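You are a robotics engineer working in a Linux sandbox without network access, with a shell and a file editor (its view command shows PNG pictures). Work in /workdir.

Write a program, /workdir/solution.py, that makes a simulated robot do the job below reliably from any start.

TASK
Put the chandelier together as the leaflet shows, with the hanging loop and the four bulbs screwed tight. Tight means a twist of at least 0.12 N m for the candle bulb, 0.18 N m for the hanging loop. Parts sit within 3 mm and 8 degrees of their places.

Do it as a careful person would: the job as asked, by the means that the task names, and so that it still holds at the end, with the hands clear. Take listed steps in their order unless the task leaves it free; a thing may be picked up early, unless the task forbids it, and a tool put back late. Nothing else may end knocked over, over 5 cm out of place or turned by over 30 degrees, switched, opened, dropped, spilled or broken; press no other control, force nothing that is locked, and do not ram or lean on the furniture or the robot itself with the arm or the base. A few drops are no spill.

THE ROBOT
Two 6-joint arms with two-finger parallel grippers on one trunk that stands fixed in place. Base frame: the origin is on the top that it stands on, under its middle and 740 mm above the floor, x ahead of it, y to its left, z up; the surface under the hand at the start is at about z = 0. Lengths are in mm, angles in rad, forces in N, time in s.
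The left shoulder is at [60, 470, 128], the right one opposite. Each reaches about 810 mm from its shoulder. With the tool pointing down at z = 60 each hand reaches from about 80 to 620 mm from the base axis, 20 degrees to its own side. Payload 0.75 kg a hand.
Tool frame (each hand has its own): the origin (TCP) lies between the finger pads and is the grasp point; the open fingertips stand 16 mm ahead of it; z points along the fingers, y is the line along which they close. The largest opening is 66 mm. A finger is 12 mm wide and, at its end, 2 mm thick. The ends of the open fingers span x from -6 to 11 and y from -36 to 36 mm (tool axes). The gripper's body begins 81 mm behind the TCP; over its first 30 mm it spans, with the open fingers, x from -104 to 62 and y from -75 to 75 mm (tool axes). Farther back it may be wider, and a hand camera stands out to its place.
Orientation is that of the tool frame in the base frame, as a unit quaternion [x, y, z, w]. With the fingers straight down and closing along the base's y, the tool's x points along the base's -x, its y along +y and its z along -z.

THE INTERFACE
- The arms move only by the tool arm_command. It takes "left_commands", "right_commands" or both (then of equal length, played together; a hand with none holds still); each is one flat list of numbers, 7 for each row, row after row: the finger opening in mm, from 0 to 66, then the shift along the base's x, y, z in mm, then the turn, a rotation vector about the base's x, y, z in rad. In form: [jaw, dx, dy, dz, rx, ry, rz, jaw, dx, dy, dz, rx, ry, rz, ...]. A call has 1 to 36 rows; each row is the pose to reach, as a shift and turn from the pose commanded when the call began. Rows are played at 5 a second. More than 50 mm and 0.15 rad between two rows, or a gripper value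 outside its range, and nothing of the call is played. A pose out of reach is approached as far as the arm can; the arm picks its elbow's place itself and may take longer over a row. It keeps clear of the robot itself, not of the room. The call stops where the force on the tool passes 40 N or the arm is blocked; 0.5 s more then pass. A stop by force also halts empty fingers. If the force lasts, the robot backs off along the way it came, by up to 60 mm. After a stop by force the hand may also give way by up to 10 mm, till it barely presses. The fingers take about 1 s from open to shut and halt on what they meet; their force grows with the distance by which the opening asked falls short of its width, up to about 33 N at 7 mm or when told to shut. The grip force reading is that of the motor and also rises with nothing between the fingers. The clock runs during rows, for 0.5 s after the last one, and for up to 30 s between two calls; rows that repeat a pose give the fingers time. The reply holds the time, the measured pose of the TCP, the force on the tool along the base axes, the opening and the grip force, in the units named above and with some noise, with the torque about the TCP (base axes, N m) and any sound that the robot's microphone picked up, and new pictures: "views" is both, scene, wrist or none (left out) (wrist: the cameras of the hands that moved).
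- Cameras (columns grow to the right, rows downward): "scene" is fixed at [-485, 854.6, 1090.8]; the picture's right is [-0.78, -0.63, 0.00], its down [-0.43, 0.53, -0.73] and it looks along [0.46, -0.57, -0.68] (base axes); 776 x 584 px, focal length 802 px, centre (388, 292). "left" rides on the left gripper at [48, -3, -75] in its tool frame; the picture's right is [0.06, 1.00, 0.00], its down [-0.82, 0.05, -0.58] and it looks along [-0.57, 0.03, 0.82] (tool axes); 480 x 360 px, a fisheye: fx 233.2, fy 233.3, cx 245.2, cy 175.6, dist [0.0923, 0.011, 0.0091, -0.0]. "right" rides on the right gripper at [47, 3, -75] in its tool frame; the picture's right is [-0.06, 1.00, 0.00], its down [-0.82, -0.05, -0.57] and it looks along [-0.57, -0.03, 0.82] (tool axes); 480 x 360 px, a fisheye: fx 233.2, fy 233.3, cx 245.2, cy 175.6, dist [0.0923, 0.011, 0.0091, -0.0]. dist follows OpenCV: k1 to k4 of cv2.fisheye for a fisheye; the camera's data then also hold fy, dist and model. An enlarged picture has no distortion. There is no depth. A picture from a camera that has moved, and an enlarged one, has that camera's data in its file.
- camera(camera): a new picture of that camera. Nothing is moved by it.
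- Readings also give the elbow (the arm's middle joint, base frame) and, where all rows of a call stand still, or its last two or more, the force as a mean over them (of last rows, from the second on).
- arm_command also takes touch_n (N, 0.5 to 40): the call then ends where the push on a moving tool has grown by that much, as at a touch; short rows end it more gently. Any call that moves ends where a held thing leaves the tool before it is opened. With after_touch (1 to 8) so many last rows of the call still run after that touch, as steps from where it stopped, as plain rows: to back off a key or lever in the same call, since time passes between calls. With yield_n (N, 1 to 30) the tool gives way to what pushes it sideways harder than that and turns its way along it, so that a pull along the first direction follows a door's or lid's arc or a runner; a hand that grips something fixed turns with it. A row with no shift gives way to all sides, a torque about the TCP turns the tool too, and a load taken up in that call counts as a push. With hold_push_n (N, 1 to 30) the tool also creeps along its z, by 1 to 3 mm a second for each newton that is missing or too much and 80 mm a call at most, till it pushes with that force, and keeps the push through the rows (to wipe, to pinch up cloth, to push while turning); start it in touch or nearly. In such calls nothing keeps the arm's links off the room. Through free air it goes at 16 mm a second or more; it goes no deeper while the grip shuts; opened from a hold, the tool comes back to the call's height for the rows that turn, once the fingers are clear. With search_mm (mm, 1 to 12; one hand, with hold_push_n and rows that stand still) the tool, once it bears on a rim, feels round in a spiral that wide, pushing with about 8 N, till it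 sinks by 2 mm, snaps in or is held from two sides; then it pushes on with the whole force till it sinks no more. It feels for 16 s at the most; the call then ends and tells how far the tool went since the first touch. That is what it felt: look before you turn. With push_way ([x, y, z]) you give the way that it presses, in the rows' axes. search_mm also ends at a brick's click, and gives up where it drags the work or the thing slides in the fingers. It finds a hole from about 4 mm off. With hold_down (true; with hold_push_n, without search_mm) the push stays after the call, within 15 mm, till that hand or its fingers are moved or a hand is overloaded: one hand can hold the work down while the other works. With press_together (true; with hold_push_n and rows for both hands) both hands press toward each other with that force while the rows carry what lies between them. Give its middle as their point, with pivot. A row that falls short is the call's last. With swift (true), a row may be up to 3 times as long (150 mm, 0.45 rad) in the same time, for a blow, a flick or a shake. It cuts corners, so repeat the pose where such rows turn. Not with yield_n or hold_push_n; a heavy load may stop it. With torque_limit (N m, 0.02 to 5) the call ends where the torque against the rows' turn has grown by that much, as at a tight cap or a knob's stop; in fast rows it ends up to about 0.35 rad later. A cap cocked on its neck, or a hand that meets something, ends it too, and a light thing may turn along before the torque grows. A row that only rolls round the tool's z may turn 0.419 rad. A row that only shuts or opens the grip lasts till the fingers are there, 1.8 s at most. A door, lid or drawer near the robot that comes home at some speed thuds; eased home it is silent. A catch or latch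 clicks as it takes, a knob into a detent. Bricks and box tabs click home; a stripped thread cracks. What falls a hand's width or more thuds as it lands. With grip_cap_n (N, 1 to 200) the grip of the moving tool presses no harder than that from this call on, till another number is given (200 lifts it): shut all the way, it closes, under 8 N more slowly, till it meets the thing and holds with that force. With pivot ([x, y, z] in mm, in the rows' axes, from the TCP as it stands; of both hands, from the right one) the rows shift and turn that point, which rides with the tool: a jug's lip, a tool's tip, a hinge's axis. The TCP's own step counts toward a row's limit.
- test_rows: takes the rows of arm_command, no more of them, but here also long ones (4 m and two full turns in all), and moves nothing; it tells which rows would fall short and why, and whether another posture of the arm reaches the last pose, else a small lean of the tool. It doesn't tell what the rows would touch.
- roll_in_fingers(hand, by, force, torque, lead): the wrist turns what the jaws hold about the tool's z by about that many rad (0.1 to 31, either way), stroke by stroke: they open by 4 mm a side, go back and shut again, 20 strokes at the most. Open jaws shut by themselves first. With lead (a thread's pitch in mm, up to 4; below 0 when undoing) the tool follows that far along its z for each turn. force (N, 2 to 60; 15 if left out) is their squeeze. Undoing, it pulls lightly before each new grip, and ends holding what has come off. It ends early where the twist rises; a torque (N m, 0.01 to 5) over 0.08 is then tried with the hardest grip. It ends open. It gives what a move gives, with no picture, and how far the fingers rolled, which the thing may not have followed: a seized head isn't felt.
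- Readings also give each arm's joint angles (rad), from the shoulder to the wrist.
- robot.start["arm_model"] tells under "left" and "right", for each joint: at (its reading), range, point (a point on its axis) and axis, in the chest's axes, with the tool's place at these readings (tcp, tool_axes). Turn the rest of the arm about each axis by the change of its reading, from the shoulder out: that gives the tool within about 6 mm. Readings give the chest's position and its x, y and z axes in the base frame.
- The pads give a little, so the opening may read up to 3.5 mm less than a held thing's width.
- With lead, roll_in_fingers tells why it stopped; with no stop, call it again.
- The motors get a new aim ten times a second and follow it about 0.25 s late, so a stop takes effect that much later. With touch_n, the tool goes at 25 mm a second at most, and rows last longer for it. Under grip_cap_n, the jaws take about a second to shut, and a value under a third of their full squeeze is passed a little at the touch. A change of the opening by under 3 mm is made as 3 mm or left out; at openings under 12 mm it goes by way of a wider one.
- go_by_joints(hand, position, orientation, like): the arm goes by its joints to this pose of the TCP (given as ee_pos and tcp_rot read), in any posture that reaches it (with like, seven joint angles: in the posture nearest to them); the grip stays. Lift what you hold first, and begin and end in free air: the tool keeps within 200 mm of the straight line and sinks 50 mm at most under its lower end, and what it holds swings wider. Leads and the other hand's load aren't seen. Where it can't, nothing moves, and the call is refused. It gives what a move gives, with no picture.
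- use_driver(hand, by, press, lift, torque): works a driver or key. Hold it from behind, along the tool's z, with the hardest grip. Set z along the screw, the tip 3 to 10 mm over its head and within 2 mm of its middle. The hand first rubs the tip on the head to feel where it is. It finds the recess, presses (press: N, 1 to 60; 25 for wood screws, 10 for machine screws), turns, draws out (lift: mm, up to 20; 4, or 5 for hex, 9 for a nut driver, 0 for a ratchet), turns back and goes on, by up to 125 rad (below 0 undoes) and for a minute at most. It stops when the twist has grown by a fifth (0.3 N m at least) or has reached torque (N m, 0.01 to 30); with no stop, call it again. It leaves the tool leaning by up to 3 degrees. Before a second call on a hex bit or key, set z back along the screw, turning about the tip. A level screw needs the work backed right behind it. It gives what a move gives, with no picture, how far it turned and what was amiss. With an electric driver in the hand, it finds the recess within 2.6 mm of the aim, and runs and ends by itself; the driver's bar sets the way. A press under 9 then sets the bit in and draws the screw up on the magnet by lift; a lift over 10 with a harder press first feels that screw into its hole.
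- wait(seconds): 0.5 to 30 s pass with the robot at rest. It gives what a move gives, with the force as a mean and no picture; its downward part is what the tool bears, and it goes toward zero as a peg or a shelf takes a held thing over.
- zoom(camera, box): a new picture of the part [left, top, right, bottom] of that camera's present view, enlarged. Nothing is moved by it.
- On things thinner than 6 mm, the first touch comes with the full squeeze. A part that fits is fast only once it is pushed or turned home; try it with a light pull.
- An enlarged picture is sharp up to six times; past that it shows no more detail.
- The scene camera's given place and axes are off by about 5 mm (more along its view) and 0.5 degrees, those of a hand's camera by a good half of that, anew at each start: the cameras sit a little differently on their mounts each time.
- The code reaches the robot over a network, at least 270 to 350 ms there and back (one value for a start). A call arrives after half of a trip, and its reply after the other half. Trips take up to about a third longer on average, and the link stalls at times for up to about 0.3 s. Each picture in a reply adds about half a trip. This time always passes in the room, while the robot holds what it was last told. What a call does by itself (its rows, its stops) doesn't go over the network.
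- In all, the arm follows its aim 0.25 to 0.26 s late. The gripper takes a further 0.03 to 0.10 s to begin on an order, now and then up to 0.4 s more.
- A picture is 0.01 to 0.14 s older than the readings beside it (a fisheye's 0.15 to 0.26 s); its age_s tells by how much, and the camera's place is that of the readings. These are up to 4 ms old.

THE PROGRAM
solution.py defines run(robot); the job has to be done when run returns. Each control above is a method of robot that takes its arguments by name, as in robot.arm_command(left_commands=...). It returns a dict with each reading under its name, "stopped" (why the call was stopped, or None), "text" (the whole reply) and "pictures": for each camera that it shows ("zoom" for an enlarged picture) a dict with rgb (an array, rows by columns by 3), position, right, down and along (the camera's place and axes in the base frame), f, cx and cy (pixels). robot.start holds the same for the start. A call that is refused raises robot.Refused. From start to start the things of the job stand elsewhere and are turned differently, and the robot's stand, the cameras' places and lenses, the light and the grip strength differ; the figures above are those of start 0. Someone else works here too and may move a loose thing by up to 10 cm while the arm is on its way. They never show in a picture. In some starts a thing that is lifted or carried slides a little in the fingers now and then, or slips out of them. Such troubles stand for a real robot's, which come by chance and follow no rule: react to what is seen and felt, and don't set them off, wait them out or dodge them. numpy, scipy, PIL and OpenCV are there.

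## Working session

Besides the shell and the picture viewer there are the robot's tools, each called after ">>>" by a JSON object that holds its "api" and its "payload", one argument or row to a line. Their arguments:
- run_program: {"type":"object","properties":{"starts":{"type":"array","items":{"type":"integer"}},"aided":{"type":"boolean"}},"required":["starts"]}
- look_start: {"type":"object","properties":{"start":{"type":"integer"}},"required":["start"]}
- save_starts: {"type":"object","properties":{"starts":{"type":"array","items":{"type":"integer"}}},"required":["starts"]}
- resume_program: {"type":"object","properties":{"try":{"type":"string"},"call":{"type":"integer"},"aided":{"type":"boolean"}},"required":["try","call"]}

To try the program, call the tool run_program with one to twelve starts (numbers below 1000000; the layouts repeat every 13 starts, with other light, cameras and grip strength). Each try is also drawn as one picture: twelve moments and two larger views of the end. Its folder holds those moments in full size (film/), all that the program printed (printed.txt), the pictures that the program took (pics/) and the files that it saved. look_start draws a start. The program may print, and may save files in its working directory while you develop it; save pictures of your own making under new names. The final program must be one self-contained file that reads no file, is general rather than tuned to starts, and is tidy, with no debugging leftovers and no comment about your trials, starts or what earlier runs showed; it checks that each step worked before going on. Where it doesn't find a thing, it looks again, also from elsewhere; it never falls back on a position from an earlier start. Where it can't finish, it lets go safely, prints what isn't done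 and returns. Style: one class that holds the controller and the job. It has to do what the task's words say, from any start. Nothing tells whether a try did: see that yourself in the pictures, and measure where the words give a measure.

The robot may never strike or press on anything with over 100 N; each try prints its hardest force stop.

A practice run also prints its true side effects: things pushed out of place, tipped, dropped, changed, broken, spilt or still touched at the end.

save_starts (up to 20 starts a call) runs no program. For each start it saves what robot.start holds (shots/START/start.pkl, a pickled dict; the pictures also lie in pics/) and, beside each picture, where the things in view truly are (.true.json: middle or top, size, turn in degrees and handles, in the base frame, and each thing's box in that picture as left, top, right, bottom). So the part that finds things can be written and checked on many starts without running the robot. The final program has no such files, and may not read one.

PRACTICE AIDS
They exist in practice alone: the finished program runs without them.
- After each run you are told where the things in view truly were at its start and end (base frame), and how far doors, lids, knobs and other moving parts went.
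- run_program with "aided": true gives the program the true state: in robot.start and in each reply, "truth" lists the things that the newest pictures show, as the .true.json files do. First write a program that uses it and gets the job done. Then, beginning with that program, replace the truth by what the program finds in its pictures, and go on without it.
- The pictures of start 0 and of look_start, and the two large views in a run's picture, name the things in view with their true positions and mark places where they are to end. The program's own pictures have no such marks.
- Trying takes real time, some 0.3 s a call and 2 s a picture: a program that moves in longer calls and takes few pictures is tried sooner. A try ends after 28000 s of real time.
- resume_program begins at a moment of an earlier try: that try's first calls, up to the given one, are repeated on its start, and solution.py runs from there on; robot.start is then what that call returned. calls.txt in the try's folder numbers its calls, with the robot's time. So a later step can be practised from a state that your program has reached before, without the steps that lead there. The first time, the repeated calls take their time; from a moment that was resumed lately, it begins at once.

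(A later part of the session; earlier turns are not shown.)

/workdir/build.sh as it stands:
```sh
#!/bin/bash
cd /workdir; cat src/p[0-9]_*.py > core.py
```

```bash
cd /workdir && sed -n 1420,1893p core.py
```

```text
        for distance, swing, lean in SIDE_VIEWS:
            tool = self.view_pose(arm, target, distance, swing, lean, 1.1 - lean)
            cost = self.crowding(arm, tool, OPEN, cylinders, 25)
            if cost < np.inf:
                sight = target + np.linspace(60 / distance, 1, 24)[:, None] * ((tool @ arm.mount)[:3, 3] - target)
                cost += np.exp((15 - self.room(sight, screens).min()) / 10) + distance / 300
                cost += 1.2 * alignment(self.azimuth(arm, target) + swing, facing) + self.glare(kind, sight[-1], target)
                options.append((cost + np.linalg.norm((tool - here)[:3, 3]) / 1500, tool))
        for _, tool in sorted(options, key=lambda entry: entry[0])[:12]:
            if self.allowed(arm, [tool]):
                arm.order = OPEN
                self.travel(arm, tool, False)
                return True
        return False

    # ------------------------------------------------------------ Handling

    def pick(self, plan):
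        """Picks a part up from the table, or from a seat on which it sits badly."""
        arm, part, grip = plan.arm, plan.part, GRIPS[plan.part.kind]
        rise, slant = self.hover(part.kind), plan.lean < 0 and part.parent is None
        middle = apply(self.where(part), grip.height * UP)
        part.tried.append(hand_axes(plan.heading, plan.lean))
        arm.order = OPEN
        self.travel(arm, self.approach(plan, rise))
        self.doubt(part, [3, 3, 0, 0, 0, 0.1 * (part.kind == "loop")])
        self.look(arm)
        if not self.look_closely([arm], middle, [part], 75):
            self.lose(part)
            raise Setback(f"the {part.kind} is not where it was expected")
        arm.order = min(grip.width + 16, OPEN)
        self.settle(arm, self.approach(plan, rise - 12), 2)
        self.slide(arm, self.approach(plan, 6), 8)
        self.settle(arm, self.approach(plan, 0), 1.5)
        self.doubt(part, [1, 1, 0, 0, 0, 0])
        self.look_closely([arm], middle, [part], 75)
        self.settle(arm, self.approach(plan, 0), 0.8)
        self.set_fingers(arm, 0, grip.force, 8)
        self.take_hold(arm, part)
        tool = raised(self.where(arm), 4)
        self.move(arm, [tool, *line(tool, drawn_back(tool, rise - 12) if slant else raised(tool, 20), 6)])

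    def unseat(self, part):
        for seat in self.seats:
            if seat.part is part:
                seat.part, seat.done = None, False

    def lose(self, part):
        self.unseat(part)
        part.last = self.where(part)
        part.pose, part.parent, part.tried = None, None, []

    def take_hold(self, arm, part):
        """The fingers have centred the part between them."""
        if not self.holds(arm, part.kind):
            raise Setback(f"the fingers did not shut on the {part.kind}")
        if part.kind == "bulb" and abs(self.where(part)[2, 3] - IN_RACK) < 3:
            self.holes.append(self.where(part)[:3, 3] * [1, 1, 0])
        self.unseat(part)
        held = inverse(self.where(arm)) @ self.where(part)
        axis, centre = held[:3, 2], apply(held, GRIPS[part.kind].height * UP)
        axes = turn(np.cross(axis, unit(axis * [1, 0, 1]))) @ held[:3, :3]
        held = pose(centre * [1, 0, 1] - GRIPS[part.kind].height * axes[:, 2], axes)
        self.assume(part, arm, held, [1.5, 0.6, 1.5, 0.015, 0.04, 0.03 * (part.kind == "loop")])
        arm.load, part.puts = part, 0

    def lean(self, arm):
        """How far the hand leans when its load is upright."""
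        return np.arctan2(-arm.load.pose[0, 2], -arm.load.pose[2, 2])

    def carry_pose(self, arm, position, heading):
        """The tool's pose that holds its load upright at this position."""
        axes = hand_axes(heading, self.lean(arm))
        axes = turn(np.cross(axes @ arm.load.pose[:3, 2], UP)) @ axes
        return pose(position - axes @ arm.load.pose[:3, 3], axes)

    def enter(self, arm, seat, goal, eyes):
        """Brings the load onto its rod or post, or into its socket. goal(height) is the tool's pose for it."""
        part, lean, depth = arm.load, self.lean(arm), min(seat.entry - seat.rest + 1, 8)
        for attempt in range(6):
            self.doubt(part, [2, 0.2, 2, 0.005, 0.08, 0.03 * (part.kind == "loop")])
            self.doubt(self.frame, [1, 1, 0, 0, 0, 0.01])
            if not self.look_closely(eyes, self.over(seat, seat.entry + 15), [part, seat.parent or part]):
                raise Setback(f"the {part.kind} or its seat is not where it was expected")
            if abs(self.lean(arm) - lean) > 0.15:
                raise Setback(f"the {part.kind} has turned in the fingers")
            self.settle(arm, goal(seat.entry + 6), 1.0)
            self.look_closely(eyes, self.over(seat, seat.entry + 10), [part])
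            aside = pose(turn(2.1 * attempt * UP)[0] * (attempt > 1))
            self.settle(arm, aside @ goal(seat.entry + 6), 0.6)
            self.sink(arm, apply(aside, self.over(seat, seat.entry - depth)), depth - 4)
            self.doubt(part, [1, 0.1, 1.5, 0.005, 0.06, 0])
            self.doubt(self.frame, [0.7, 0.7, 0, 0, 0, 0.007])
            seen = self.look_closely(eyes, self.over(seat, seat.entry + 5), [part])
            place = inverse(self.where(seat.parent) @ seat.place) @ self.where(part)
            (x, y, z), tilt = place[:3, 3], np.linalg.norm(place[:2, 2])
            if seen and np.hypot(x, y) < 2.5 and z + 10 * max(tilt - 0.05, 0) < seat.entry - 2.5:
                return
            self.press(arm, raised(self.where(arm), max(seat.entry + 15 - z, 10)), 5)
        raise Setback(f"the {part.kind} does not go onto its seat")

    def lower(self, arm, seat, goal):
        """Lowers the load to where it is let go. The joints' friction can feel like a first touch."""
        height = seat.rest + GRIPS[seat.kind].drop
        for force in (18, 22, 26):
            self.press(arm, goal(height), 5, touch_n=force)
            if self.where(arm.load)[2, 3] < self.over(seat, height + 8)[2]:
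                return self.sink(arm, self.over(seat, height), 2)
        self.press(arm, goal(seat.entry + 20), 5)
        raise Setback(f"the {seat.kind} sticks on its way down")

    def put(self, arm, seat):
        """Sets the load down on a seat and makes sure that it sits there. Each new try comes from another side."""
        part, top, ways = arm.load, self.over(seat, seat.entry + 10), []
        for cost, heading in self.deliveries(arm, seat, self.lean(arm)):
            eye = (self.carry_pose(arm, top, heading) @ arm.mount)[:3, 3]
            cost += 0.4 * alignment(heading, self.azimuth(self.other(arm), top)) + self.glare(part.kind, eye, top) / 2
            ways.append((cost, heading))
        part.puts += 1
        if not ways:
            raise Setback(f"the {part.kind} cannot be brought to its seat as it is held")
        eyes, heading = [arm], sorted(ways)[min(3 * (part.puts - 1), len(ways) // 2)][1]

        def goal(height):
            return self.carry_pose(arm, self.over(seat, height), heading)

        self.travel(arm, goal(seat.entry + 20))
        if seat.entry > seat.rest:
            eyes += [self.other(arm)] * self.watch(self.other(arm), top)
            self.enter(arm, seat, goal, eyes)
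        self.lower(arm, seat, goal)
        self.set_fingers(arm, min(GRIPS[part.kind].width + 6, OPEN))
        arm.load = None
        self.leave(part, self.where(part), seat)
        self.slide(arm, raised(self.where(arm), max(seat.entry - seat.rest, self.hover(part.kind) - 20) + 20), 10)
        if not (self.look_closely(eyes, self.over(seat, seat.rest + 25), [part]) and self.sits(seat)):
            raise Setback(f"the {part.kind} does not sit as it should")

    def leave(self, part, start, seat):
        """A part is taken to have dropped from this pose onto a seat."""
        start = inverse(self.where(seat.parent)) @ start
        place = pose(apply(seat.place, seat.rest * UP), turn(np.arctan2(start[1, 0], start[0, 0]) * UP))
        self.assume(part, seat.parent, place, [1, 1, 2, 0.02, 0.02, 0.05 * (part.kind == "loop")])
        self.doubt(self.frame, [1, 1, 0, 0, 0, 0.01])
        seat.part, part.tried = part, []

    def sits(self, seat):
        """Whether the part on a seat is within 3 mm and 8 degrees of its place. One that is still to
        be screwed down, or that stands on the table, only has to be there."""
        if seat.parent is None or seat.kind in THREADS and not seat.done:
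            return True
        place = inverse(seat.place) @ seat.part.pose
        height = THREADS[seat.kind].home if seat.kind in THREADS else seat.rest
        return np.linalg.norm(place[:3, 3] - height * UP) < 3 and place[2, 2] > np.cos(np.radians(8))

    # ------------------------------------------------------------ Screwing

    def steady_frame(self, arm):
        """Grips a post, clear of where the other hand turns above the rod."""
        options = []
        for post in POSTS:
            foot = (self.frame.pose @ post)[:3, 3]
            for lean in (0.4, -0.2, -0.4):
                for cost, heading in self.stances(arm, "post", foot, lean, 50, 44, self.around(foot)):
                    tool = inverse(self.frame.pose) @ self.grip_pose("post", foot, heading, lean)
                    balls = apply(tool, HAND_BALLS[:, :3])
                    gaps = np.hypot(np.maximum(np.hypot(*balls.T[:2]) - 110, 0), np.maximum(235 - balls[:, 2], 0))
                    options.append((cost + np.exp((25 + HAND_BALLS[:, 3] - gaps) / 10).sum(), post, heading, lean))
        if not options:
            raise Setback("no post of the frame can be held")
        _, post, heading, lean = min(options, key=lambda entry: entry[0])

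        def goal(height):
            return raised(self.grip_pose("post", (self.frame.pose @ post)[:3, 3], heading, lean), height)

        arm.order = 44
        self.travel(arm, goal(55))
        if not self.look_closely([arm], goal(0)[:3, 3], [self.frame]):
            raise Setback("the frame is not where it was expected")
        self.settle(arm, goal(45), 2)
        self.slide(arm, goal(0), 8)
        self.settle(arm, goal(0), 0.8)
        self.set_fingers(arm, 0, GRIPS["post"].force, 8)
        if not self.holds(arm, "post"):
            raise Setback("the fingers did not shut on the post")

    def withdraw(self, arm, opening):
        """Opens the fingers and lifts them clear of what they stood around."""
        self.set_fingers(arm, opening)
        self.slide(arm, raised(self.where(arm), 65), 10)

    def swing(self, arm, seat, way):
        """The furthest heading to which the hand can turn this way above a seat. The robot does not
        let it pass close to its mast, which only the posts stand near."""
        middle, inward = self.azimuth(arm, self.over(seat, 0)), pose(-5 * unit(self.over(seat, 0) * [1, 1, 0]))
        for end in middle + way * np.linspace(STROKE / 2, 0.4, 5):
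            tools = [inward @ self.screw_pose(seat, heading) for heading in np.linspace(middle, end, 16)]
            if seat.place is ROD or self.allowed(arm, tools):
                break
        return end

    def stroke_arc(self, seat):
        """The headings at which a stroke begins and ends. The loop's ring has to stand between the fingers."""
        (start, end), ring = seat.arc, self.where(seat.part)[:2, 0]
        return start - (start - np.arctan2(ring[1], ring[0])) % np.pi * (seat.kind == "loop"), end

    def screwing_arm(self, seat):
        """The arm that can best turn the part on this seat."""
        position, costs = self.over(seat, seat.rest), []
        for arm in self.arms:
            headings = self.azimuth(arm, position) + np.linspace(-STROKE / 2, STROKE / 2, 9)
            ways = self.stances(arm, seat.kind, position, 0, self.hover(seat.kind), SCREW_OPENING,
                                self.around(position), headings)
            costs.append(sum(cost for cost, _ in ways) if len(ways) == len(headings) else np.inf)
        if min(costs) == np.inf:
            raise Setback(f"no arm can turn the {seat.kind}")
        return self.arms[np.argmin(costs)]

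    def screw_pose(self, seat, heading, rise=0.0):
        return self.grip_pose(seat.kind, self.over(seat, seat.part.pose[2, 3] + rise), heading, 0)

    def heading(self, arm, near):
        """The heading of a hand, within half a turn of the given one."""
        return near + np.angle(-complex(*self.where(arm)[:2, 0]) / np.exp(1j * near))

    def regrip(self, arm, seat):
        """Turns the open fingers back around the part on a seat, and shuts them on it."""
        part, (start, end) = seat.part, self.stroke_arc(seat)
        headings = np.arange(start, self.heading(arm, np.mean(seat.arc)), -0.135)[::-1]
        if len(headings) > 1:
            self.move(arm, [self.screw_pose(seat, heading) for heading in headings])
        self.doubt(self.frame, [0.7, 0.7, 0, 0, 0, 0.01])
        self.look_closely([arm], self.over(seat, part.pose[2, 3] + 20), [part])
        if part.kind == "loop":
            start += np.angle(np.exp(2j * (self.stroke_arc(seat)[0] - start))) / 2
        self.settle(arm, self.screw_pose(seat, start), 0.8)
        self.set_fingers(arm, 0, GRIPS[part.kind].force, 7)
        if not self.holds(arm, part.kind):
            raise Setback(f"the fingers did not shut on the {part.kind}")
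        return start, end

    def wind(self, arm):
        """Turns the wrist on by a small step and gives the twist that it then reads."""
        return self.send(arm, [arm.aim @ pose(axes=turn(0.03 * UP))] * 2)[arm.name + "_moment"][2]

    def tighten(self, arm, twist, friction):
        """Winds on till the part has borne this twist beyond the wrist's own friction, or three times
        most of it while the fingers or the frame gave way. Tells whether it has."""
        borne = []
        while len(borne) < 9:
            borne.append(self.wind(arm) - friction)
            if borne[-1] > twist or sum(value > 0.75 * twist for value in borne) == 3:
                return True
        return False

    def stroke(self, arm, seat, home, friction):
        """Turns the part on a seat as far as the wrist goes, while easing the seat back toward its
        home. Tells whether the part is then tight."""
        part, thread, (start, end) = seat.part, THREADS[seat.kind], self.regrip(arm, seat)
        back = home - self.over(seat, 0)
        back *= 2 / max(np.linalg.norm(back), 2)
        angles = np.linspace(0, start - end, int((start - end) / 0.125) + 2)[1:]
        reply = self.drive(arm, [pose(back * angle / angles[-1])
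                                 @ self.screw_pose(seat, start - angle, -1 - thread.pitch * angle / (2 * np.pi))
                                 for angle in angles], learn=False, torque_limit=thread.stop)
        tight = "torque" in (reply["stopped"] or "") and self.tighten(arm, thread.twist, friction)
        angle = start - self.heading(arm, np.mean(seat.arc))
        self.set_fingers(arm, SCREW_OPENING, rows=4)
        part.pose = raised(part.pose, -thread.pitch * angle / (2 * np.pi)) @ pose(axes=turn(-angle * UP))
        self.doubt(part, [0.2, 0.2, 0.4, 0.01, 0.01, 0.15 * (part.kind == "loop")])
        return tight

    def screw(self, seat):
        """Screws the part on a seat down till it is tight. The frame is held against the loop's twist."""
        thread, arm, rise = THREADS[seat.kind], self.screwing_arm(seat), self.hover(seat.kind)
        other, home = self.other(arm), self.over(seat, 0)
        if seat.kind == "loop":
            self.steady_frame(other)
        elif np.linalg.norm(self.limbs(other)[:, :2] - home[:2], axis=1).min() < 180:
            self.park(other)
        arm.order = SCREW_OPENING
        self.travel(arm, self.screw_pose(seat, self.azimuth(arm, home), rise))
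        if not self.look_closely([arm], self.over(seat, seat.rest + 20), [seat.part]):
            raise Setback(f"the {seat.kind} is no longer on its seat")
        seat.arc = self.swing(arm, seat, 1), self.swing(arm, seat, -1)
        friction, start = np.mean([self.wind(arm) for _ in range(4)][1:]), self.stroke_arc(seat)[0]
        self.settle(arm, self.screw_pose(seat, start, rise - 12), 2)
        self.slide(arm, self.screw_pose(seat, start), 8)
        strokes = round(2 * (seat.rest - thread.home) / thread.pitch) + 8
        if not any(self.stroke(arm, seat, home, friction) for _ in range(strokes)):
            raise Setback(f"the {seat.kind} does not become tight")
        self.withdraw(arm, SCREW_OPENING)
        if seat.kind == "loop":
            self.withdraw(other, 44)
        if seat.part.pose[2, 3] > thread.home + 3.5:
            raise Setback(f"the {seat.kind} has stopped short on its thread")

    # ------------------------------------------------------------ The job

    def fetch(self, seat):
        """Puts a part on this seat. If no arm can take one there, then one of them, or a part that
        stands in the way, is only moved to a better place."""
        if seat.part is None and not self.loose(seat.kind):
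            self.search(swings=(0, 0.9, -0.9))
        parts = self.loose(seat.kind) if seat.part is None else [seat.part]
        if not parts:
            raise DeadEnd(f"no {seat.kind} is to be found")
        crowd = sorted(self.loose(), key=lambda part: np.linalg.norm((part.pose - self.where(parts[0]))[:2, 3]))[:4]
        for choice, target in [(parts, seat)] + [([part], spot) for part in crowd for spot in self.free_spots(part)]:
            plan = self.plan(choice, target)
            if plan is not None:
                self.pick(plan)
                return self.deliver(plan.arm, target)
        raise Setback(f"no {seat.kind} can be taken to its seat")

    def deliver(self, arm, seat):
        """Puts the load on a seat if it belongs there and is held well enough. Otherwise it is set down.
        A bulb cannot stand by itself, so a poorer grip has to do for it."""
        part, lean = arm.load, self.lean(arm)
        upright = -0.58 < lean < 0.68 or part.kind == "bulb" and abs(lean) < 1
        wanted = part.kind == seat.kind and seat.part is None
        if wanted and part.puts < 3 and upright and self.deliveries(arm, seat, lean):
            self.put(arm, seat)
        else:
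            self.set_down(arm)

    def complete(self, seat):
        """Does one step of the leaflet. After the last one it looks the result over."""
        for arm in self.arms:
            if arm.load is not None:
                self.deliver(arm, seat)
        if seat.part is None or not self.sits(seat):
            self.fetch(seat)
        if seat.part is not None and seat.kind in THREADS:
            self.screw(seat)
        seat.done = seat.part is not None
        if not self.to_do():
            self.inspect()

    def to_do(self):
        return [seat for seat in self.seats if not seat.done]

    def inspect(self, least=0.5):
        """Looks the frame over with the empty hands. A part whose step is not done counts as missing
        if less than this share of it is seen. A screwed one that is not home has to be screwed on."""
        seats = [seat for seat in self.seats[::-1] if seat.part is not None]
        bodies, shares = [self.frame] + [seat.part for seat in seats], []
        self.doubt(self.frame, [3, 3, 0, 0, 0, 0.03])
        self.doubt(self.loop, [0, 0, 0, 0, 0, 0.4 * (self.loop.parent is self.frame)])
        for arm in self.arms:
            if arm.load is None:
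                self.park(self.other(arm))
                middle, arm.order = self.frame.pose[:3, 3] + 70 * UP, OPEN
                for _ in self.views(arm, [(middle, *view) for view in FRAME_VIEWS[:3]]):
                    self.look_closely([arm], middle, bodies, 170)
                    shares.append([body.seen for body in bodies])
        seen = overall(shares or [[0]])
        if seen[0] < 0.4 or np.mean(seen > 0.3) < 0.5:
            self.doubt(self.frame, [40, 40, 0, 0, 0, 0.2])
            self.find_frame_from(next(arm for arm in self.arms if arm.load is None))
            raise Setback("the frame has been moved")
        for seat, share in zip(seats, seen[1:]):
            covered = any(upper.part is not None and upper.place is seat.place and upper.rest > seat.rest
                          for upper in seats)
            if share < (0.2 if seat.done else least) and not covered:
                self.lose(seat.part)
            elif seat.kind in THREADS:
                seat.done &= self.sits(seat)

    def set_down(self, arm):
        """Puts the load back on the table or in its rack, so that it can be gripped anew."""
        for spot in self.free_spots(arm.load):
            if arm.load.puts < 6 and abs(self.lean(arm)) < 1 and self.deliveries(arm, spot, self.lean(arm)):
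                return self.put(arm, spot)
        self.lay_down(arm)

    def lay_down(self, arm):
        """Lets the load go on the table, tilted so little that it falls onto its foot. If the hand cannot
        lean that far, the part is laid on its side where there is room for a grip from its top end."""
        part, held, fallen, tools = arm.load, self.lean(arm), FALLEN[arm.load.kind], {}
        for lean in np.linspace(-1.2, 1.2, 49):
            tool = pose(axes=hand_axes(0, lean))
            tool = raised(tool, TIP_CLEARANCE - min(underside(part.kind, tool @ part.pose), bottom(tool, FINGER_BALLS)))
            if bottom(tool, HAND_BALLS) > HAND_CLEARANCE:
                tools[abs(held - lean)] = tool
        needed = [tools[min(tools)]]
        if min(tools) > fallen.safe:
            needed = [tools[min(tools, key=lambda tilt: abs(tilt - fallen.tilt))],
                      pose(25 * UP, hand_axes(0, -0.7 if held > 0 else 0.9))]
        places = [spot.place @ pose(axes=turn(heading * UP)) for spot in self.bare_spots(part) for heading in HEADINGS]
        cylinders = self.obstacles([arm])
        costs = [sum(self.crowding(arm, place @ tool, OPEN, cylinders, 5) for tool in needed) for place in places]
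        for k in np.argsort(costs)[:12]:
            tool = places[k] @ needed[0]
            if costs[k] < np.inf and self.allowed(arm, [raised(tool, 60), tool]):
                self.travel(arm, raised(tool, 25))
                self.slide(arm, tool, 5)
                self.set_fingers(arm, min(GRIPS[part.kind].width + 12, OPEN))
                self.lose(part)
                arm.load = None
                self.slide(arm, raised(tool, 60))
                return self.search(tool[:3, 3])
        raise Setback(f"there is no place to set the {part.kind} down")

    def free_hands(self):
        """Notes what has slipped away, lets go of the frame and its parts, and lifts the empty hands clear."""
        self.read(self.robot.wait(seconds=0.5))
        for arm in self.arms:
            if arm.load is not None and not self.holds(arm, arm.load.kind):
                self.lose(arm.load)
                arm.load = None
        for arm in self.arms:
            tool = self.where(arm)
            if arm.load is None and arm.order == 0:
                self.set_fingers(arm, min(arm.opening + 6, OPEN))
            if arm.load is None and tool[2, 3] < 180:
                at_frame = self.frame.pose is not None and np.linalg.norm((tool - self.frame.pose)[:2, 3]) < 140
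                self.press(arm, raised(tool, 50) if at_frame else drawn_back(tool, 40), 8)

    def recover(self):
        """After a setback, frees the hands and finds out anew where things are. A part that was
        lost above its seat and is nowhere on the table may have dropped onto that seat."""
        self.free_hands()
        self.inspect()
        for part in self.parts:
            if part.pose is None and part.last is not None:
                self.search(part.last[:3, 3])
                for seat in self.to_do():
                    if (part.pose is None and seat.part is None and seat.kind == part.kind
                            and np.linalg.norm((self.over(seat, 0) - part.last[:3, 3])[:2]) < 15):
                        self.leave(part, part.last, seat)
                        self.inspect(0.3)

    def retire(self, arm):
        """Empties a hand and takes it out of the way."""
        self.free_hands()
        if arm.load is not None:
            self.set_down(arm)
        self.park(arm)

    def attempt(self, action, *arguments, times=1):
        """Tries an action up to so many times, and tells whether it worked."""
        for _ in range(times):
            try:
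                action(*arguments)
                return True
            except (Setback, self.robot.Refused) as setback:
                print(f"Setback: {setback}.")
        return False

    def work(self):
        """Does the steps in their order."""
        if not self.attempt(self.survey, times=3):
            raise DeadEnd("the frame is not to be found")
        while self.to_do():
            seat = self.to_do()[0]
            seat.attempts += 1
            if seat.attempts > 10 or not (self.attempt(self.complete, seat) or self.attempt(self.recover, times=4)):
                raise DeadEnd(f"the step for the {seat.kind} keeps failing")

    def assemble(self):
        """Does the job and leaves the hands clear."""
        try:
            self.work()
        except DeadEnd as reason:
            print(f"Giving up: {reason}.")
        for arm in self.arms:
            self.attempt(self.retire, arm, times=8)
        left = [seat.kind for seat in self.to_do()]
        print("Not done: " + ", ".join(left) + "." if left else "The chandelier is put together.")


def run(robot):
    Assembler(robot).assemble()
```

```bash
cd /workdir && ls src && for f in src/p[0-9]_*.py; do echo "== $f"; head -c 200 $f | head -3 | cat -A | cut -c1-90; echo ...; tail -3 $f | cat -A | cut -c1-90; done; free -m; ps aux --sort=-rss | head -5 | cut -c1-150
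```

```text
p1_geometry.py
p2_shapes.py
p3_pictures.py
p4_const.py
p5_estimate.py
p6_motion.py
p7_survey.py
p8_handle.py
p9_job.py
== src/p1_geometry.py
"""Puts the chandelier together with two arms and their hand cameras.$
$
Every picture is matched against models of the parts. One Kalman filter turns the matches 
...
    return joints$
$
$
== src/p2_shapes.py
# ---------------------------------------------------------------- Shapes$
$
def turned(material, section, place=np.eye(4)):$
...
    return hidden$
$
$
== src/p3_pictures.py
# ---------------------------------------------------------------- Pictures$
$
CELL = 2.0$
...
        return scores * (TABLE[..., 0] > 200)$
$
    return best_pose(np.radians(np.arange(-40, 41, 2)), scores_for)$
== src/p4_const.py
# ---------------------------------------------------------------- The robot$
$
OPEN, SCREW_OPENING = 66.0, 54.0$
...
    """The job cannot be finished."""$
$
$
== src/p5_estimate.py
class Assembler:$
    """The controller and the job."""$
$
...
        else:$
            self.match(pictures)$
        return all(body.seen > 0.3 for body in bodies)$
== src/p6_motion.py
    # ------------------------------------------------------------ Moving$
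$
    def readings_for(self, arm, tool, near):$
...
        axes = hand_axes(self.azimuth(arm, target) + swing, lean)$
        return pose(target - axes @ (arm.mount[:3, 3] + distance * turn([0, -ahead, 0])[:,
$
== src/p7_survey.py
    # ------------------------------------------------------------ Finding things$
$
    def views(self, arm, entries):$
...
                    pictures += self.scan(arm, turned_by)$
                    self.spot(pictures)$
$
== src/p8_handle.py
    # ------------------------------------------------------------ Planning$
$
    def over(self, seat, height):$
...
        if seat.part.pose[2, 3] > thread.home + 3.5:$
            raise Setback(f"the {seat.kind} has stopped short on its thread")$
$
== src/p9_job.py
    # ------------------------------------------------------------ The job$
$
    def fetch(self, seat):$
...
$
def run(robot):$
    Assembler(robot).assemble()$
               total        used        free      shared  buff/cache   available
Mem:            3984         404        3318          13         535        3579
Swap:              0           0           0
USER       PID %CPU %MEM    VSZ   RSS TTY      STAT START   TIME COMMAND
root         1  0.5  0.3  67588 14928 ?        S<Ll Dec29   8:33 /process_api --firecracker-init --addr 0.0.0.0:2024 --max-ws-buffer-size 32768 --bloc
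agent    25511  0.0  0.1   7112  4224 ?        R    20:49   0:00 ps aux --sort=-rss
agent      433  0.0  0.0   6000  3488 ?        Ss   Dec29   0:00 bash /dev/fd/3
```

```bash
cd /workdir && printf '\n\n' >> src/p3_pictures.py && printf '\n' >> src/p5_estimate.py && ./build.sh && python3 -c "import core" && awk 'length>120' core.py | wc -l && python3 -m pyflakes core.py 2>&1 | head; cp core.py solution.py && cp core.py tmp/core039.py; df -h /workdir | tail -1
```

```text
0
python3.13: No module named pyflakes
/dev/vda        252G   14G   68G  17% /
```

>>> {"api": "run_program", "payload": {
  "starts": [1000,1001,1002,1003,1004,1005,1006,1007,1008,1009],
  "aided": false
}}

```text
start 1000: the program ran to its end; ended at 2532 s after 968 calls; force stops 0; side effects: none; picture: runs/039_start1000/film.png
truly, at the start (base frame, mm): drip dish middle [70.0, 188.0, 9.0], turned -98.0 degrees; candle collar middle [305.0, 234.0, 8.0], turned -97.0 degrees; candle sleeve middle [159.0, -122.0, 25.0], turned -96.0 degrees; drip dish middle [66.0, 321.0, 9.0], turned -118.0 degrees; candle collar middle [294.0, 297.0, 8.0], turned -86.0 degrees; candle sleeve middle [221.0, -256.0, 25.0], turned -90.0 degrees; drip dish middle [188.0, 215.0, 9.0], turned -86.0 degrees; candle collar middle [261.0, 363.0, 8.0], turned -101.0 degrees; candle sleeve middle [163.0, -214.0, 25.0], turned -55.0 degrees; drip dish middle [160.0, 337.0, 9.0], turned -117.0 degrees; candle collar middle [313.0, 366.0, 8.0], turned -87.0 degrees; candle sleeve middle [197.0, -364.0, 25.0], turned -53.0 degrees; center vase middle [92.0, -128.0, 34.0], turned -112.0 degrees; neck bead middle [131.0, -266.0, 14.0], turned -90.0 degrees; candle bulb middle [270.0, -166.0,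 50.0], turned -90.0 degrees; candle bulb middle [270.0, -232.0, 50.0], turned -90.0 degrees
truly, at the end (base frame, mm): drip dish middle [104.0, 126.0, 51.0], turned -93.0 degrees; candle collar middle [280.0, 110.0, 53.0], turned -22.0 degrees; candle sleeve middle [280.0, 110.0, 86.0], turned -80.0 degrees; drip dish middle [263.0, -65.0, 51.0], turned 37.0 degrees; candle collar middle [104.0, 127.0, 53.0], turned -20.0 degrees; candle sleeve middle [263.0, -65.0, 86.0], turned -42.0 degrees; drip dish middle [280.0, 111.0, 51.0], turned 11.0 degrees; candle collar middle [264.0, -66.0, 53.0], turned -43.0 degrees; candle sleeve middle [104.0, 126.0, 86.0], turned 2.0 degrees; drip dish middle [88.0, -49.0, 51.0], turned -72.0 degrees; candle collar middle [88.0, -50.0, 53.0], turned 121.0 degrees; candle sleeve middle [88.0, -49.0, 86.0], turned -55.0 degrees; center vase middle [184.0, 31.0, 76.0], turned -86.0 degrees; neck bead middle [184.0, 30.0, 124.0], turned -100.0 degrees; candle bulb middle [264.0, -65.0, 142.0], turned -103.0 degrees; candle bulb middle [88.0, -49.0, 142.0], turned -151.0 degrees
Setback: the collar has slipped out of the fingers.
The chandelier is put together.

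start 1001: the program ran to its end; ended at 2509 s after 959 calls; force stops 0; side effects: none; picture: runs/039_start1001/film.png
truly, at the start (base frame, mm): drip dish middle [6.0, 237.0, 9.0], turned -91.0 degrees; candle collar middle [268.0, 233.0, 8.0], turned -97.0 degrees; candle sleeve middle [184.0, -143.0, 25.0], turned -89.0 degrees; drip dish middle [91.0, 329.0, 9.0], turned -71.0 degrees; candle collar middle [361.0, 284.0, 8.0], turned -70.0 degrees; candle sleeve middle [199.0, -206.0, 25.0], turned -102.0 degrees; drip dish middle [190.0, 251.0, 9.0], turned -89.0 degrees; candle collar middle [294.0, 308.0, 8.0], turned -88.0 degrees; candle sleeve middle [214.0, -276.0, 25.0], turned -71.0 degrees; drip dish middle [111.0, 226.0, 9.0], turned -100.0 degrees; candle collar middle [323.0, 437.0, 8.0], turned -75.0 degrees; candle sleeve middle [177.0, -390.0, 25.0], turned -122.0 degrees; center vase middle [106.0, -148.0, 34.0], turned -65.0 degrees; neck bead middle [131.0, -305.0, 14.0], turned -86.0 degrees; candle bulb middle [270.0, -166.0, 50.0], turned -90.0 degrees; candle bulb middle [270.0, -232.0, 50.0], turned -90.0 degrees
truly, at the end (base frame, mm): drip dish middle [283.0, 112.0, 51.0], turned 63.0 degrees; candle collar middle [90.0, -49.0, 53.0], turned 148.0 degrees; candle sleeve middle [283.0, 111.0, 86.0], turned -73.0 degrees; drip dish middle [266.0, -64.0, 51.0], turned 93.0 degrees; candle collar middle [266.0, -64.0, 53.0], turned -45.0 degrees; candle sleeve middle [106.0, 127.0, 86.0], turned -36.0 degrees; drip dish middle [107.0, 128.0, 51.0], turned -125.0 degrees; candle collar middle [107.0, 128.0, 53.0], turned -103.0 degrees; candle sleeve middle [91.0, -48.0, 86.0], turned -66.0 degrees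; drip dish middle [90.0, -47.0, 51.0], turned -116.0 degrees; candle collar middle [283.0, 111.0, 53.0], turned -63.0 degrees; candle sleeve middle [266.0, -65.0, 86.0], turned -168.0 degrees; center vase middle [187.0, 32.0, 76.0], turned -39.0 degrees; neck bead middle [186.0, 33.0, 124.0], turned 117.0 degrees; candle bulb middle [266.0, -64.0, 142.0], turned 23.0 degrees; candle bulb middle [90.0, -48.0, 142.0], turned -154.0 degrees
The chandelier is put together.

start 1002: the program ran to its end; ended at 2443 s after 951 calls; force stops 0; side effects: none; picture: runs/039_start1002/film.png
truly, at the start (base frame, mm): drip dish middle [42.0, 186.0, 9.0], turned -96.0 degrees; candle collar middle [231.0, 196.0, 8.0], turned -91.0 degrees; candle sleeve middle [144.0, -113.0, 25.0], turned -72.0 degrees; drip dish middle [47.0, 288.0, 9.0], turned -87.0 degrees; candle collar middle [258.0, 275.0, 8.0], turned -93.0 degrees; candle sleeve middle [220.0, -194.0, 25.0], turned -55.0 degrees; drip dish middle [171.0, 212.0, 9.0], turned -88.0 degrees; candle collar middle [279.0, 348.0, 8.0], turned -101.0 degrees; candle sleeve middle [168.0, -262.0, 25.0], turned -64.0 degrees; drip dish middle [174.0, 316.0, 9.0], turned -82.0 degrees; candle collar middle [220.0, 409.0, 8.0], turned -79.0 degrees; candle sleeve middle [156.0, -346.0, 25.0], turned -64.0 degrees; center vase middle [44.0, -185.0, 34.0], turned -112.0 degrees; neck bead middle [103.0, -287.0, 14.0], turned -111.0 degrees; candle bulb middle [270.0, -166.0, 50.0], turned -90.0 degrees; candle bulb middle [270.0, -232.0, 50.0], turned -90.0 degrees
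truly, at the end (base frame, mm): drip dish middle [100.0, 121.0, 51.0], turned -36.0 degrees; candle collar middle [94.0, -55.0, 53.0], turned 159.0 degrees; candle sleeve middle [100.0, 121.0, 86.0], turned -145.0 degrees; drip dish middle [271.0, -61.0, 51.0], turned -178.0 degrees; candle collar middle [276.0, 116.0, 53.0], turned -15.0 degrees; candle sleeve middle [271.0, -59.0, 86.0], turned -8.0 degrees; drip dish middle [276.0, 117.0, 51.0], turned -50.0 degrees; candle collar middle [100.0, 121.0, 53.0], turned -84.0 degrees; candle sleeve middle [276.0, 116.0, 86.0], turned 26.0 degrees; drip dish middle [94.0, -55.0, 51.0], turned -53.0 degrees; candle collar middle [271.0, -60.0, 53.0], turned 17.0 degrees; candle sleeve middle [95.0, -55.0, 86.0], turned -116.0 degrees; center vase middle [185.0, 31.0, 76.0], turned -94.0 degrees; neck bead middle [185.0, 31.0, 124.0], turned -43.0 degrees; candle bulb middle [271.0, -60.0, 142.0], turned -84.0 degrees; candle bulb middle [94.0, -55.0, 142.0], turned -152.0 degrees
The chandelier is put together.

start 1003: the program ran to its end; ended at 2604 s after 989 calls; force stops 0; side effects: none; picture: runs/039_start1003/film.png
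truly, at the start (base frame, mm): drip dish middle [14.0, 169.0, 9.0], turned -124.0 degrees; candle collar middle [303.0, 212.0, 8.0], turned -51.0 degrees; candle sleeve middle [286.0, -116.0, 25.0], turned -65.0 degrees; drip dish middle [-14.0, 275.0, 9.0], turned -93.0 degrees; candle collar middle [350.0, 281.0, 8.0], turned -86.0 degrees; candle sleeve middle [124.0, -105.0, 25.0], turned -102.0 degrees; drip dish middle [163.0, 186.0, 9.0], turned -89.0 degrees; candle collar middle [243.0, 243.0, 8.0], turned -61.0 degrees; candle sleeve middle [128.0, -327.0, 25.0], turned -80.0 degrees; drip dish middle [165.0, 297.0, 9.0], turned -62.0 degrees; candle collar middle [396.0, 404.0, 8.0], turned -113.0 degrees; candle sleeve middle [192.0, -284.0, 25.0], turned -81.0 degrees; center vase middle [18.0, -109.0, 34.0], turned -106.0 degrees; neck bead middle [76.0, -204.0, 14.0], turned -91.0 degrees; candle bulb middle [270.0, -166.0, 50.0], turned -90.0 degrees; candle bulb middle [270.0, -232.0, 50.0], turned -90.0 degrees
truly, at the end (base frame, mm): drip dish middle [282.0, 106.0, 51.0], turned -39.0 degrees; candle collar middle [265.0, -70.0, 53.0], turned -49.0 degrees; candle sleeve middle [264.0, -69.0, 86.0], turned -102.0 degrees; drip dish middle [88.0, -51.0, 51.0], turned 139.0 degrees; candle collar middle [88.0, -51.0, 53.0], turned -85.0 degrees; candle sleeve middle [90.0, -51.0, 86.0], turned 162.0 degrees; drip dish middle [107.0, 124.0, 51.0], turned -35.0 degrees; candle collar middle [107.0, 125.0, 53.0], turned -51.0 degrees; candle sleeve middle [107.0, 124.0, 86.0], turned 44.0 degrees; drip dish middle [265.0, -70.0, 51.0], turned 50.0 degrees; candle collar middle [284.0, 106.0, 53.0], turned -103.0 degrees; candle sleeve middle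 [282.0, 106.0, 86.0], turned 24.0 degrees; center vase middle [187.0, 27.0, 76.0], turned -92.0 degrees; neck bead middle [186.0, 28.0, 124.0], turned 162.0 degrees; candle bulb middle [265.0, -70.0, 142.0], turned 21.0 degrees; candle bulb middle [89.0, -52.0, 142.0], turned -154.0 degrees
The chandelier is put together.

start 1004: the program ran to its end; ended at 2494 s after 958 calls; force stops 0; side effects: none; picture: runs/039_start1004/film.png
truly, at the start (base frame, mm): drip dish middle [48.0, 238.0, 9.0], turned -92.0 degrees; candle collar middle [288.0, 191.0, 8.0], turned -68.0 degrees; candle sleeve middle [169.0, -153.0, 25.0], turned -80.0 degrees; drip dish middle [82.0, 334.0, 9.0], turned -88.0 degrees; candle collar middle [275.0, 262.0, 8.0], turned -75.0 degrees; candle sleeve middle [210.0, -225.0, 25.0], turned -87.0 degrees; drip dish middle [201.0, 225.0, 9.0], turned -100.0 degrees; candle collar middle [325.0, 377.0, 8.0], turned -67.0 degrees; candle sleeve middle [131.0, -336.0, 25.0], turned -104.0 degrees; drip dish middle [195.0, 325.0, 9.0], turned -55.0 degrees; candle collar middle [260.0, 428.0, 8.0], turned -52.0 degrees; candle sleeve middle [207.0, -348.0, 25.0], turned -76.0 degrees; center vase middle [84.0, -137.0, 34.0], turned -111.0 degrees; neck bead middle [104.0, -246.0, 14.0], turned -103.0 degrees; candle bulb middle [270.0, -166.0, 50.0], turned -90.0 degrees; candle bulb middle [270.0, -232.0, 50.0], turned -90.0 degrees
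truly, at the end (base frame, mm): drip dish middle [285.0, 106.0, 51.0], turned 30.0 degrees; candle collar middle [86.0, -44.0, 53.0], turned -145.0 degrees; candle sleeve middle [286.0, 106.0, 86.0], turned -57.0 degrees; drip dish middle [261.0, -68.0, 51.0], turned 74.0 degrees; candle collar middle [110.0, 131.0, 53.0], turned -30.0 degrees; candle sleeve middle [111.0, 131.0, 86.0], turned -33.0 degrees; drip dish middle [110.0, 130.0, 51.0], turned -108.0 degrees; candle collar middle [285.0, 107.0, 53.0], turned -42.0 degrees; candle sleeve middle [86.0, -44.0, 86.0], turned -170.0 degrees; drip dish middle [86.0, -44.0, 51.0], turned -51.0 degrees; candle collar middle [260.0, -69.0, 53.0], turned 4.0 degrees; candle sleeve middle [260.0, -69.0, 86.0], turned -31.0 degrees; center vase middle [186.0, 30.0, 76.0], turned -88.0 degrees; neck bead middle [186.0, 31.0, 124.0], turned -39.0 degrees; candle bulb middle [261.0, -69.0, 142.0], turned -100.0 degrees; candle bulb middle [86.0, -45.0, 142.0], turned -148.0 degrees
The chandelier is put together.

start 1005: the program ran to its end; ended at 2603 s after 1002 calls; force stops 0; side effects: none; picture: runs/039_start1005/film.png
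truly, at the start (base frame, mm): drip dish middle [56.0, 216.0, 9.0], turned -76.0 degrees; candle collar middle [274.0, 168.0, 8.0], turned -90.0 degrees; candle sleeve middle [79.0, -137.0, 25.0], turned -121.0 degrees; drip dish middle [81.0, 316.0, 9.0], turned -65.0 degrees; candle collar middle [270.0, 289.0, 8.0], turned -90.0 degrees; candle sleeve middle [260.0, -111.0, 25.0], turned -62.0 degrees; drip dish middle [183.0, 201.0, 9.0], turned -81.0 degrees; candle collar middle [285.0, 349.0, 8.0], turned -96.0 degrees; candle sleeve middle [74.0, -278.0, 25.0], turned -69.0 degrees; drip dish middle [203.0, 311.0, 9.0], turned -80.0 degrees; candle collar middle [312.0, 454.0, 8.0], turned -63.0 degrees; candle sleeve middle [178.0, -399.0, 25.0], turned -60.0 degrees; center vase middle [8.0, -121.0, 34.0], turned -119.0 degrees; neck bead middle [9.0, -273.0, 14.0], turned -72.0 degrees; candle bulb middle [270.0, -166.0, 50.0], turned -90.0 degrees; candle bulb middle [270.0, -232.0, 50.0], turned -90.0 degrees
truly, at the end (base frame, mm): drip dish middle [99.0, 119.0, 51.0], turned -175.0 degrees; candle collar middle [274.0, -57.0, 53.0], turned -71.0 degrees; candle sleeve middle [275.0, 119.0, 86.0], turned -114.0 degrees; drip dish middle [275.0, -58.0, 51.0], turned 82.0 degrees; candle collar middle [98.0, 119.0, 53.0], turned 23.0 degrees; candle sleeve middle [274.0, -58.0, 86.0], turned -99.0 degrees; drip dish middle [274.0, 120.0, 51.0], turned 21.0 degrees; candle collar middle [98.0, -56.0, 53.0], turned 149.0 degrees; candle sleeve middle [98.0, 119.0, 86.0], turned 149.0 degrees; drip dish middle [98.0, -56.0, 51.0], turned -51.0 degrees; candle collar middle [275.0, 120.0, 53.0], turned -54.0 degrees; candle sleeve middle [98.0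, -56.0, 86.0], turned -93.0 degrees; center vase middle [187.0, 32.0, 76.0], turned -108.0 degrees; neck bead middle [186.0, 32.0, 124.0], turned -12.0 degrees; candle bulb middle [274.0, -58.0, 142.0], turned -91.0 degrees; candle bulb middle [98.0, -57.0, 142.0], turned -138.0 degrees
Setback: the vase is not where it was expected.
The chandelier is put together.

start 1006: the program ran to its end; ended at 2684 s after 1033 calls; force stops 0; side effects: none; picture: runs/039_start1006/film.png
truly, at the start (base frame, mm): drip dish middle [58.0, 203.0, 9.0], turned -76.0 degrees; candle collar middle [240.0, 234.0, 8.0], turned -119.0 degrees; candle sleeve middle [200.0, -153.0, 25.0], turned -103.0 degrees; drip dish middle [42.0, 301.0, 9.0], turned -100.0 degrees; candle collar middle [288.0, 291.0, 8.0], turned -91.0 degrees; candle sleeve middle [201.0, -256.0, 25.0], turned -87.0 degrees; drip dish middle [141.0, 189.0, 9.0], turned -101.0 degrees; candle collar middle [218.0, 328.0, 8.0], turned -81.0 degrees; candle sleeve middle [90.0, -242.0, 25.0], turned -101.0 degrees; drip dish middle [153.0, 350.0, 9.0], turned -85.0 degrees; candle collar middle [263.0, 411.0, 8.0], turned -60.0 degrees; candle sleeve middle [157.0, -256.0, 25.0], turned -92.0 degrees; center vase middle [34.0, -149.0, 34.0], turned -62.0 degrees; neck bead middle [107.0, -126.0, 14.0], turned -90.0 degrees; candle bulb middle [270.0, -166.0, 50.0], turned -90.0 degrees; candle bulb middle [270.0, -232.0, 50.0], turned -90.0 degrees
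truly, at the end (base frame, mm): drip dish middle [283.0, 108.0, 51.0], turned -32.0 degrees; candle collar middle [284.0, 108.0, 53.0], turned 5.0 degrees; candle sleeve middle [283.0, 108.0, 86.0], turned -100.0 degrees; drip dish middle [87.0, -45.0, 51.0], turned 62.0 degrees; candle collar middle [108.0, 130.0, 53.0], turned -107.0 degrees; candle sleeve middle [263.0, -66.0, 86.0], turned -43.0 degrees; drip dish middle [108.0, 129.0, 51.0], turned -57.0 degrees; candle collar middle [87.0, -45.0, 53.0], turned 56.0 degrees; candle sleeve middle [108.0, 130.0, 86.0], turned -38.0 degrees; drip dish middle [263.0, -67.0, 51.0], turned 45.0 degrees; candle collar middle [262.0, -68.0, 53.0], turned 3.0 degrees; candle sleeve middle [87.0, -45.0, 86.0], turned -91.0 degrees; center vase middle [186.0, 32.0, 76.0], turned -31.0 degrees; neck bead middle [186.0, 32.0, 124.0], turned -81.0 degrees; candle bulb middle [262.0, -67.0, 142.0], turned -124.0 degrees; candle bulb middle [87.0, -46.0, 142.0], turned -155.0 degrees
Setback: the vase is not where it was expected.
The chandelier is put together.

start 1007: the program ran to its end; ended at 2639 s after 1087 calls; force stops 0; side effects: none; picture: runs/039_start1007/film.png
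truly, at the start (base frame, mm): drip dish middle [-1.0, 152.0, 9.0], turned -95.0 degrees; candle collar middle [222.0, 189.0, 8.0], turned -94.0 degrees; candle sleeve middle [228.0, -110.0, 25.0], turned -87.0 degrees; drip dish middle [45.0, 309.0, 9.0], turned -79.0 degrees; candle collar middle [290.0, 205.0, 8.0], turned -59.0 degrees; candle sleeve middle [108.0, -238.0, 25.0], turned -87.0 degrees; drip dish middle [151.0, 181.0, 9.0], turned -84.0 degrees; candle collar middle [204.0, 298.0, 8.0], turned -90.0 degrees; candle sleeve middle [180.0, -301.0, 25.0], turned -106.0 degrees; drip dish middle [189.0, 369.0, 9.0], turned -100.0 degrees; candle collar middle [268.0, 330.0, 8.0], turned -81.0 degrees; candle sleeve middle [94.0, -333.0, 25.0], turned -26.0 degrees; center vase middle [81.0, -160.0, 34.0], turned -75.0 degrees; neck bead middle [73.0, -290.0, 14.0], turned -127.0 degrees; candle bulb middle [270.0, -166.0, 50.0], turned -90.0 degrees; candle bulb middle [270.0, -232.0, 50.0], turned -90.0 degrees
truly, at the end (base frame, mm): drip dish middle [281.0, 108.0, 51.0], turned -20.0 degrees; candle collar middle [88.0, -52.0, 53.0], turned 133.0 degrees; candle sleeve middle [264.0, -67.0, 86.0], turned -44.0 degrees; drip dish middle [265.0, -68.0, 51.0], turned 94.0 degrees; candle collar middle [264.0, -67.0, 53.0], turned -66.0 degrees; candle sleeve middle [104.0, 125.0, 86.0], turned -22.0 degrees; drip dish middle [105.0, 124.0, 51.0], turned 27.0 degrees; candle collar middle [104.0, 125.0, 53.0], turned -52.0 degrees; candle sleeve middle [89.0, -51.0, 86.0], turned -123.0 degrees; drip dish middle [89.0, -52.0, 51.0], turned -9.0 degrees; candle collar middle [280.0, 108.0, 53.0], turned -75.0 degrees; candle sleeve middle [280.0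, 109.0, 86.0], turned 27.0 degrees; center vase middle [184.0, 29.0, 76.0], turned -35.0 degrees; neck bead middle [184.0, 28.0, 124.0], turned 8.0 degrees; candle bulb middle [264.0, -67.0, 142.0], turned 23.0 degrees; candle bulb middle [88.0, -51.0, 142.0], turned -144.0 degrees
Setback: the vase is not where it was expected.
The chandelier is put together.

start 1008: the program ran to its end; ended at 2487 s after 971 calls; force stops 0; side effects: none; picture: runs/039_start1008/film.png
truly, at the start (base frame, mm): drip dish middle [19.0, 218.0, 9.0], turned -80.0 degrees; candle collar middle [306.0, 172.0, 8.0], turned -81.0 degrees; candle sleeve middle [124.0, -172.0, 25.0], turned -76.0 degrees; drip dish middle [14.0, 326.0, 9.0], turned -69.0 degrees; candle collar middle [243.0, 278.0, 8.0], turned -60.0 degrees; candle sleeve middle [187.0, -106.0, 25.0], turned -102.0 degrees; drip dish middle [137.0, 228.0, 9.0], turned -84.0 degrees; candle collar middle [314.0, 349.0, 8.0], turned -116.0 degrees; candle sleeve middle [105.0, -242.0, 25.0], turned -89.0 degrees; drip dish middle [166.0, 347.0, 9.0], turned -89.0 degrees; candle collar middle [190.0, 432.0, 8.0], turned -128.0 degrees; candle sleeve middle [189.0, -355.0, 25.0], turned -118.0 degrees; center vase middle [60.0, -166.0, 34.0], turned -86.0 degrees; neck bead middle [11.0, -246.0, 14.0], turned -59.0 degrees; candle bulb middle [270.0, -166.0, 50.0], turned -90.0 degrees; candle bulb middle [270.0, -232.0, 50.0], turned -90.0 degrees
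truly, at the end (base frame, mm): drip dish middle [281.0, 111.0, 51.0], turned 34.0 degrees; candle collar middle [89.0, -47.0, 53.0], turned -93.0 degrees; candle sleeve middle [89.0, -47.0, 86.0], turned -147.0 degrees; drip dish middle [264.0, -64.0, 51.0], turned 116.0 degrees; candle collar middle [106.0, 128.0, 53.0], turned -23.0 degrees; candle sleeve middle [282.0, 111.0, 86.0], turned -75.0 degrees; drip dish middle [106.0, 129.0, 51.0], turned 131.0 degrees; candle collar middle [282.0, 111.0, 53.0], turned -101.0 degrees; candle sleeve middle [106.0, 129.0, 86.0], turned -31.0 degrees; drip dish middle [89.0, -47.0, 51.0], turned -53.0 degrees; candle collar middle [265.0, -65.0, 53.0], turned -21.0 degrees; candle sleeve middle [264.0, -65.0, 86.0], turned -10.0 degrees; center vase middle [186.0, 32.0, 76.0], turned -32.0 degrees; neck bead middle [185.0, 33.0, 124.0], turned -4.0 degrees; candle bulb middle [265.0, -65.0, 142.0], turned -98.0 degrees; candle bulb middle [89.0, -47.0, 142.0], turned -151.0 degrees
The chandelier is put together.

start 1009: the program ran to its end; ended at 2451 s after 934 calls; force stops 0; side effects: none; picture: runs/039_start1009/film.png
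truly, at the start (base frame, mm): drip dish middle [6.0, 201.0, 9.0], turned -75.0 degrees; candle collar middle [351.0, 186.0, 8.0], turned -59.0 degrees; candle sleeve middle [254.0, -114.0, 25.0], turned -70.0 degrees; drip dish middle [72.0, 305.0, 9.0], turned -95.0 degrees; candle collar middle [265.0, 249.0, 8.0], turned -85.0 degrees; candle sleeve middle [125.0, -143.0, 25.0], turned -86.0 degrees; drip dish middle [138.0, 218.0, 9.0], turned -70.0 degrees; candle collar middle [366.0, 289.0, 8.0], turned -94.0 degrees; candle sleeve middle [209.0, -254.0, 25.0], turned -73.0 degrees; drip dish middle [187.0, 310.0, 9.0], turned -93.0 degrees; candle collar middle [351.0, 422.0, 8.0], turned -106.0 degrees; candle sleeve middle [122.0, -333.0, 25.0], turned -111.0 degrees; center vase middle [2.0, -98.0, 34.0], turned -85.0 degrees; neck bead middle [109.0, -242.0, 14.0], turned -86.0 degrees; candle bulb middle [270.0, -166.0, 50.0], turned -90.0 degrees; candle bulb middle [270.0, -232.0, 50.0], turned -90.0 degrees
truly, at the end (base frame, mm): drip dish middle [272.0, 116.0, 51.0], turned 34.0 degrees; candle collar middle [271.0, -60.0, 53.0], turned -61.0 degrees; candle sleeve middle [270.0, -59.0, 86.0], turned -110.0 degrees; drip dish middle [271.0, -60.0, 51.0], turned 75.0 degrees; candle collar middle [93.0, -59.0, 53.0], turned -167.0 degrees; candle sleeve middle [272.0, 117.0, 86.0], turned -127.0 degrees; drip dish middle [95.0, 118.0, 51.0], turned -23.0 degrees; candle collar middle [273.0, 117.0, 53.0], turned -57.0 degrees; candle sleeve middle [94.0, -58.0, 86.0], turned -52.0 degrees; drip dish middle [94.0, -59.0, 51.0], turned -66.0 degrees; candle collar middle [96.0, 118.0, 53.0], turned -109.0 degrees; candle sleeve middle [95.0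, 119.0, 86.0], turned 28.0 degrees; center vase middle [183.0, 30.0, 76.0], turned -134.0 degrees; neck bead middle [183.0, 30.0, 124.0], turned 131.0 degrees; candle bulb middle [271.0, -60.0, 142.0], turned -95.0 degrees; candle bulb middle [94.0, -59.0, 142.0], turned -150.0 degrees
The chandelier is put together.
```

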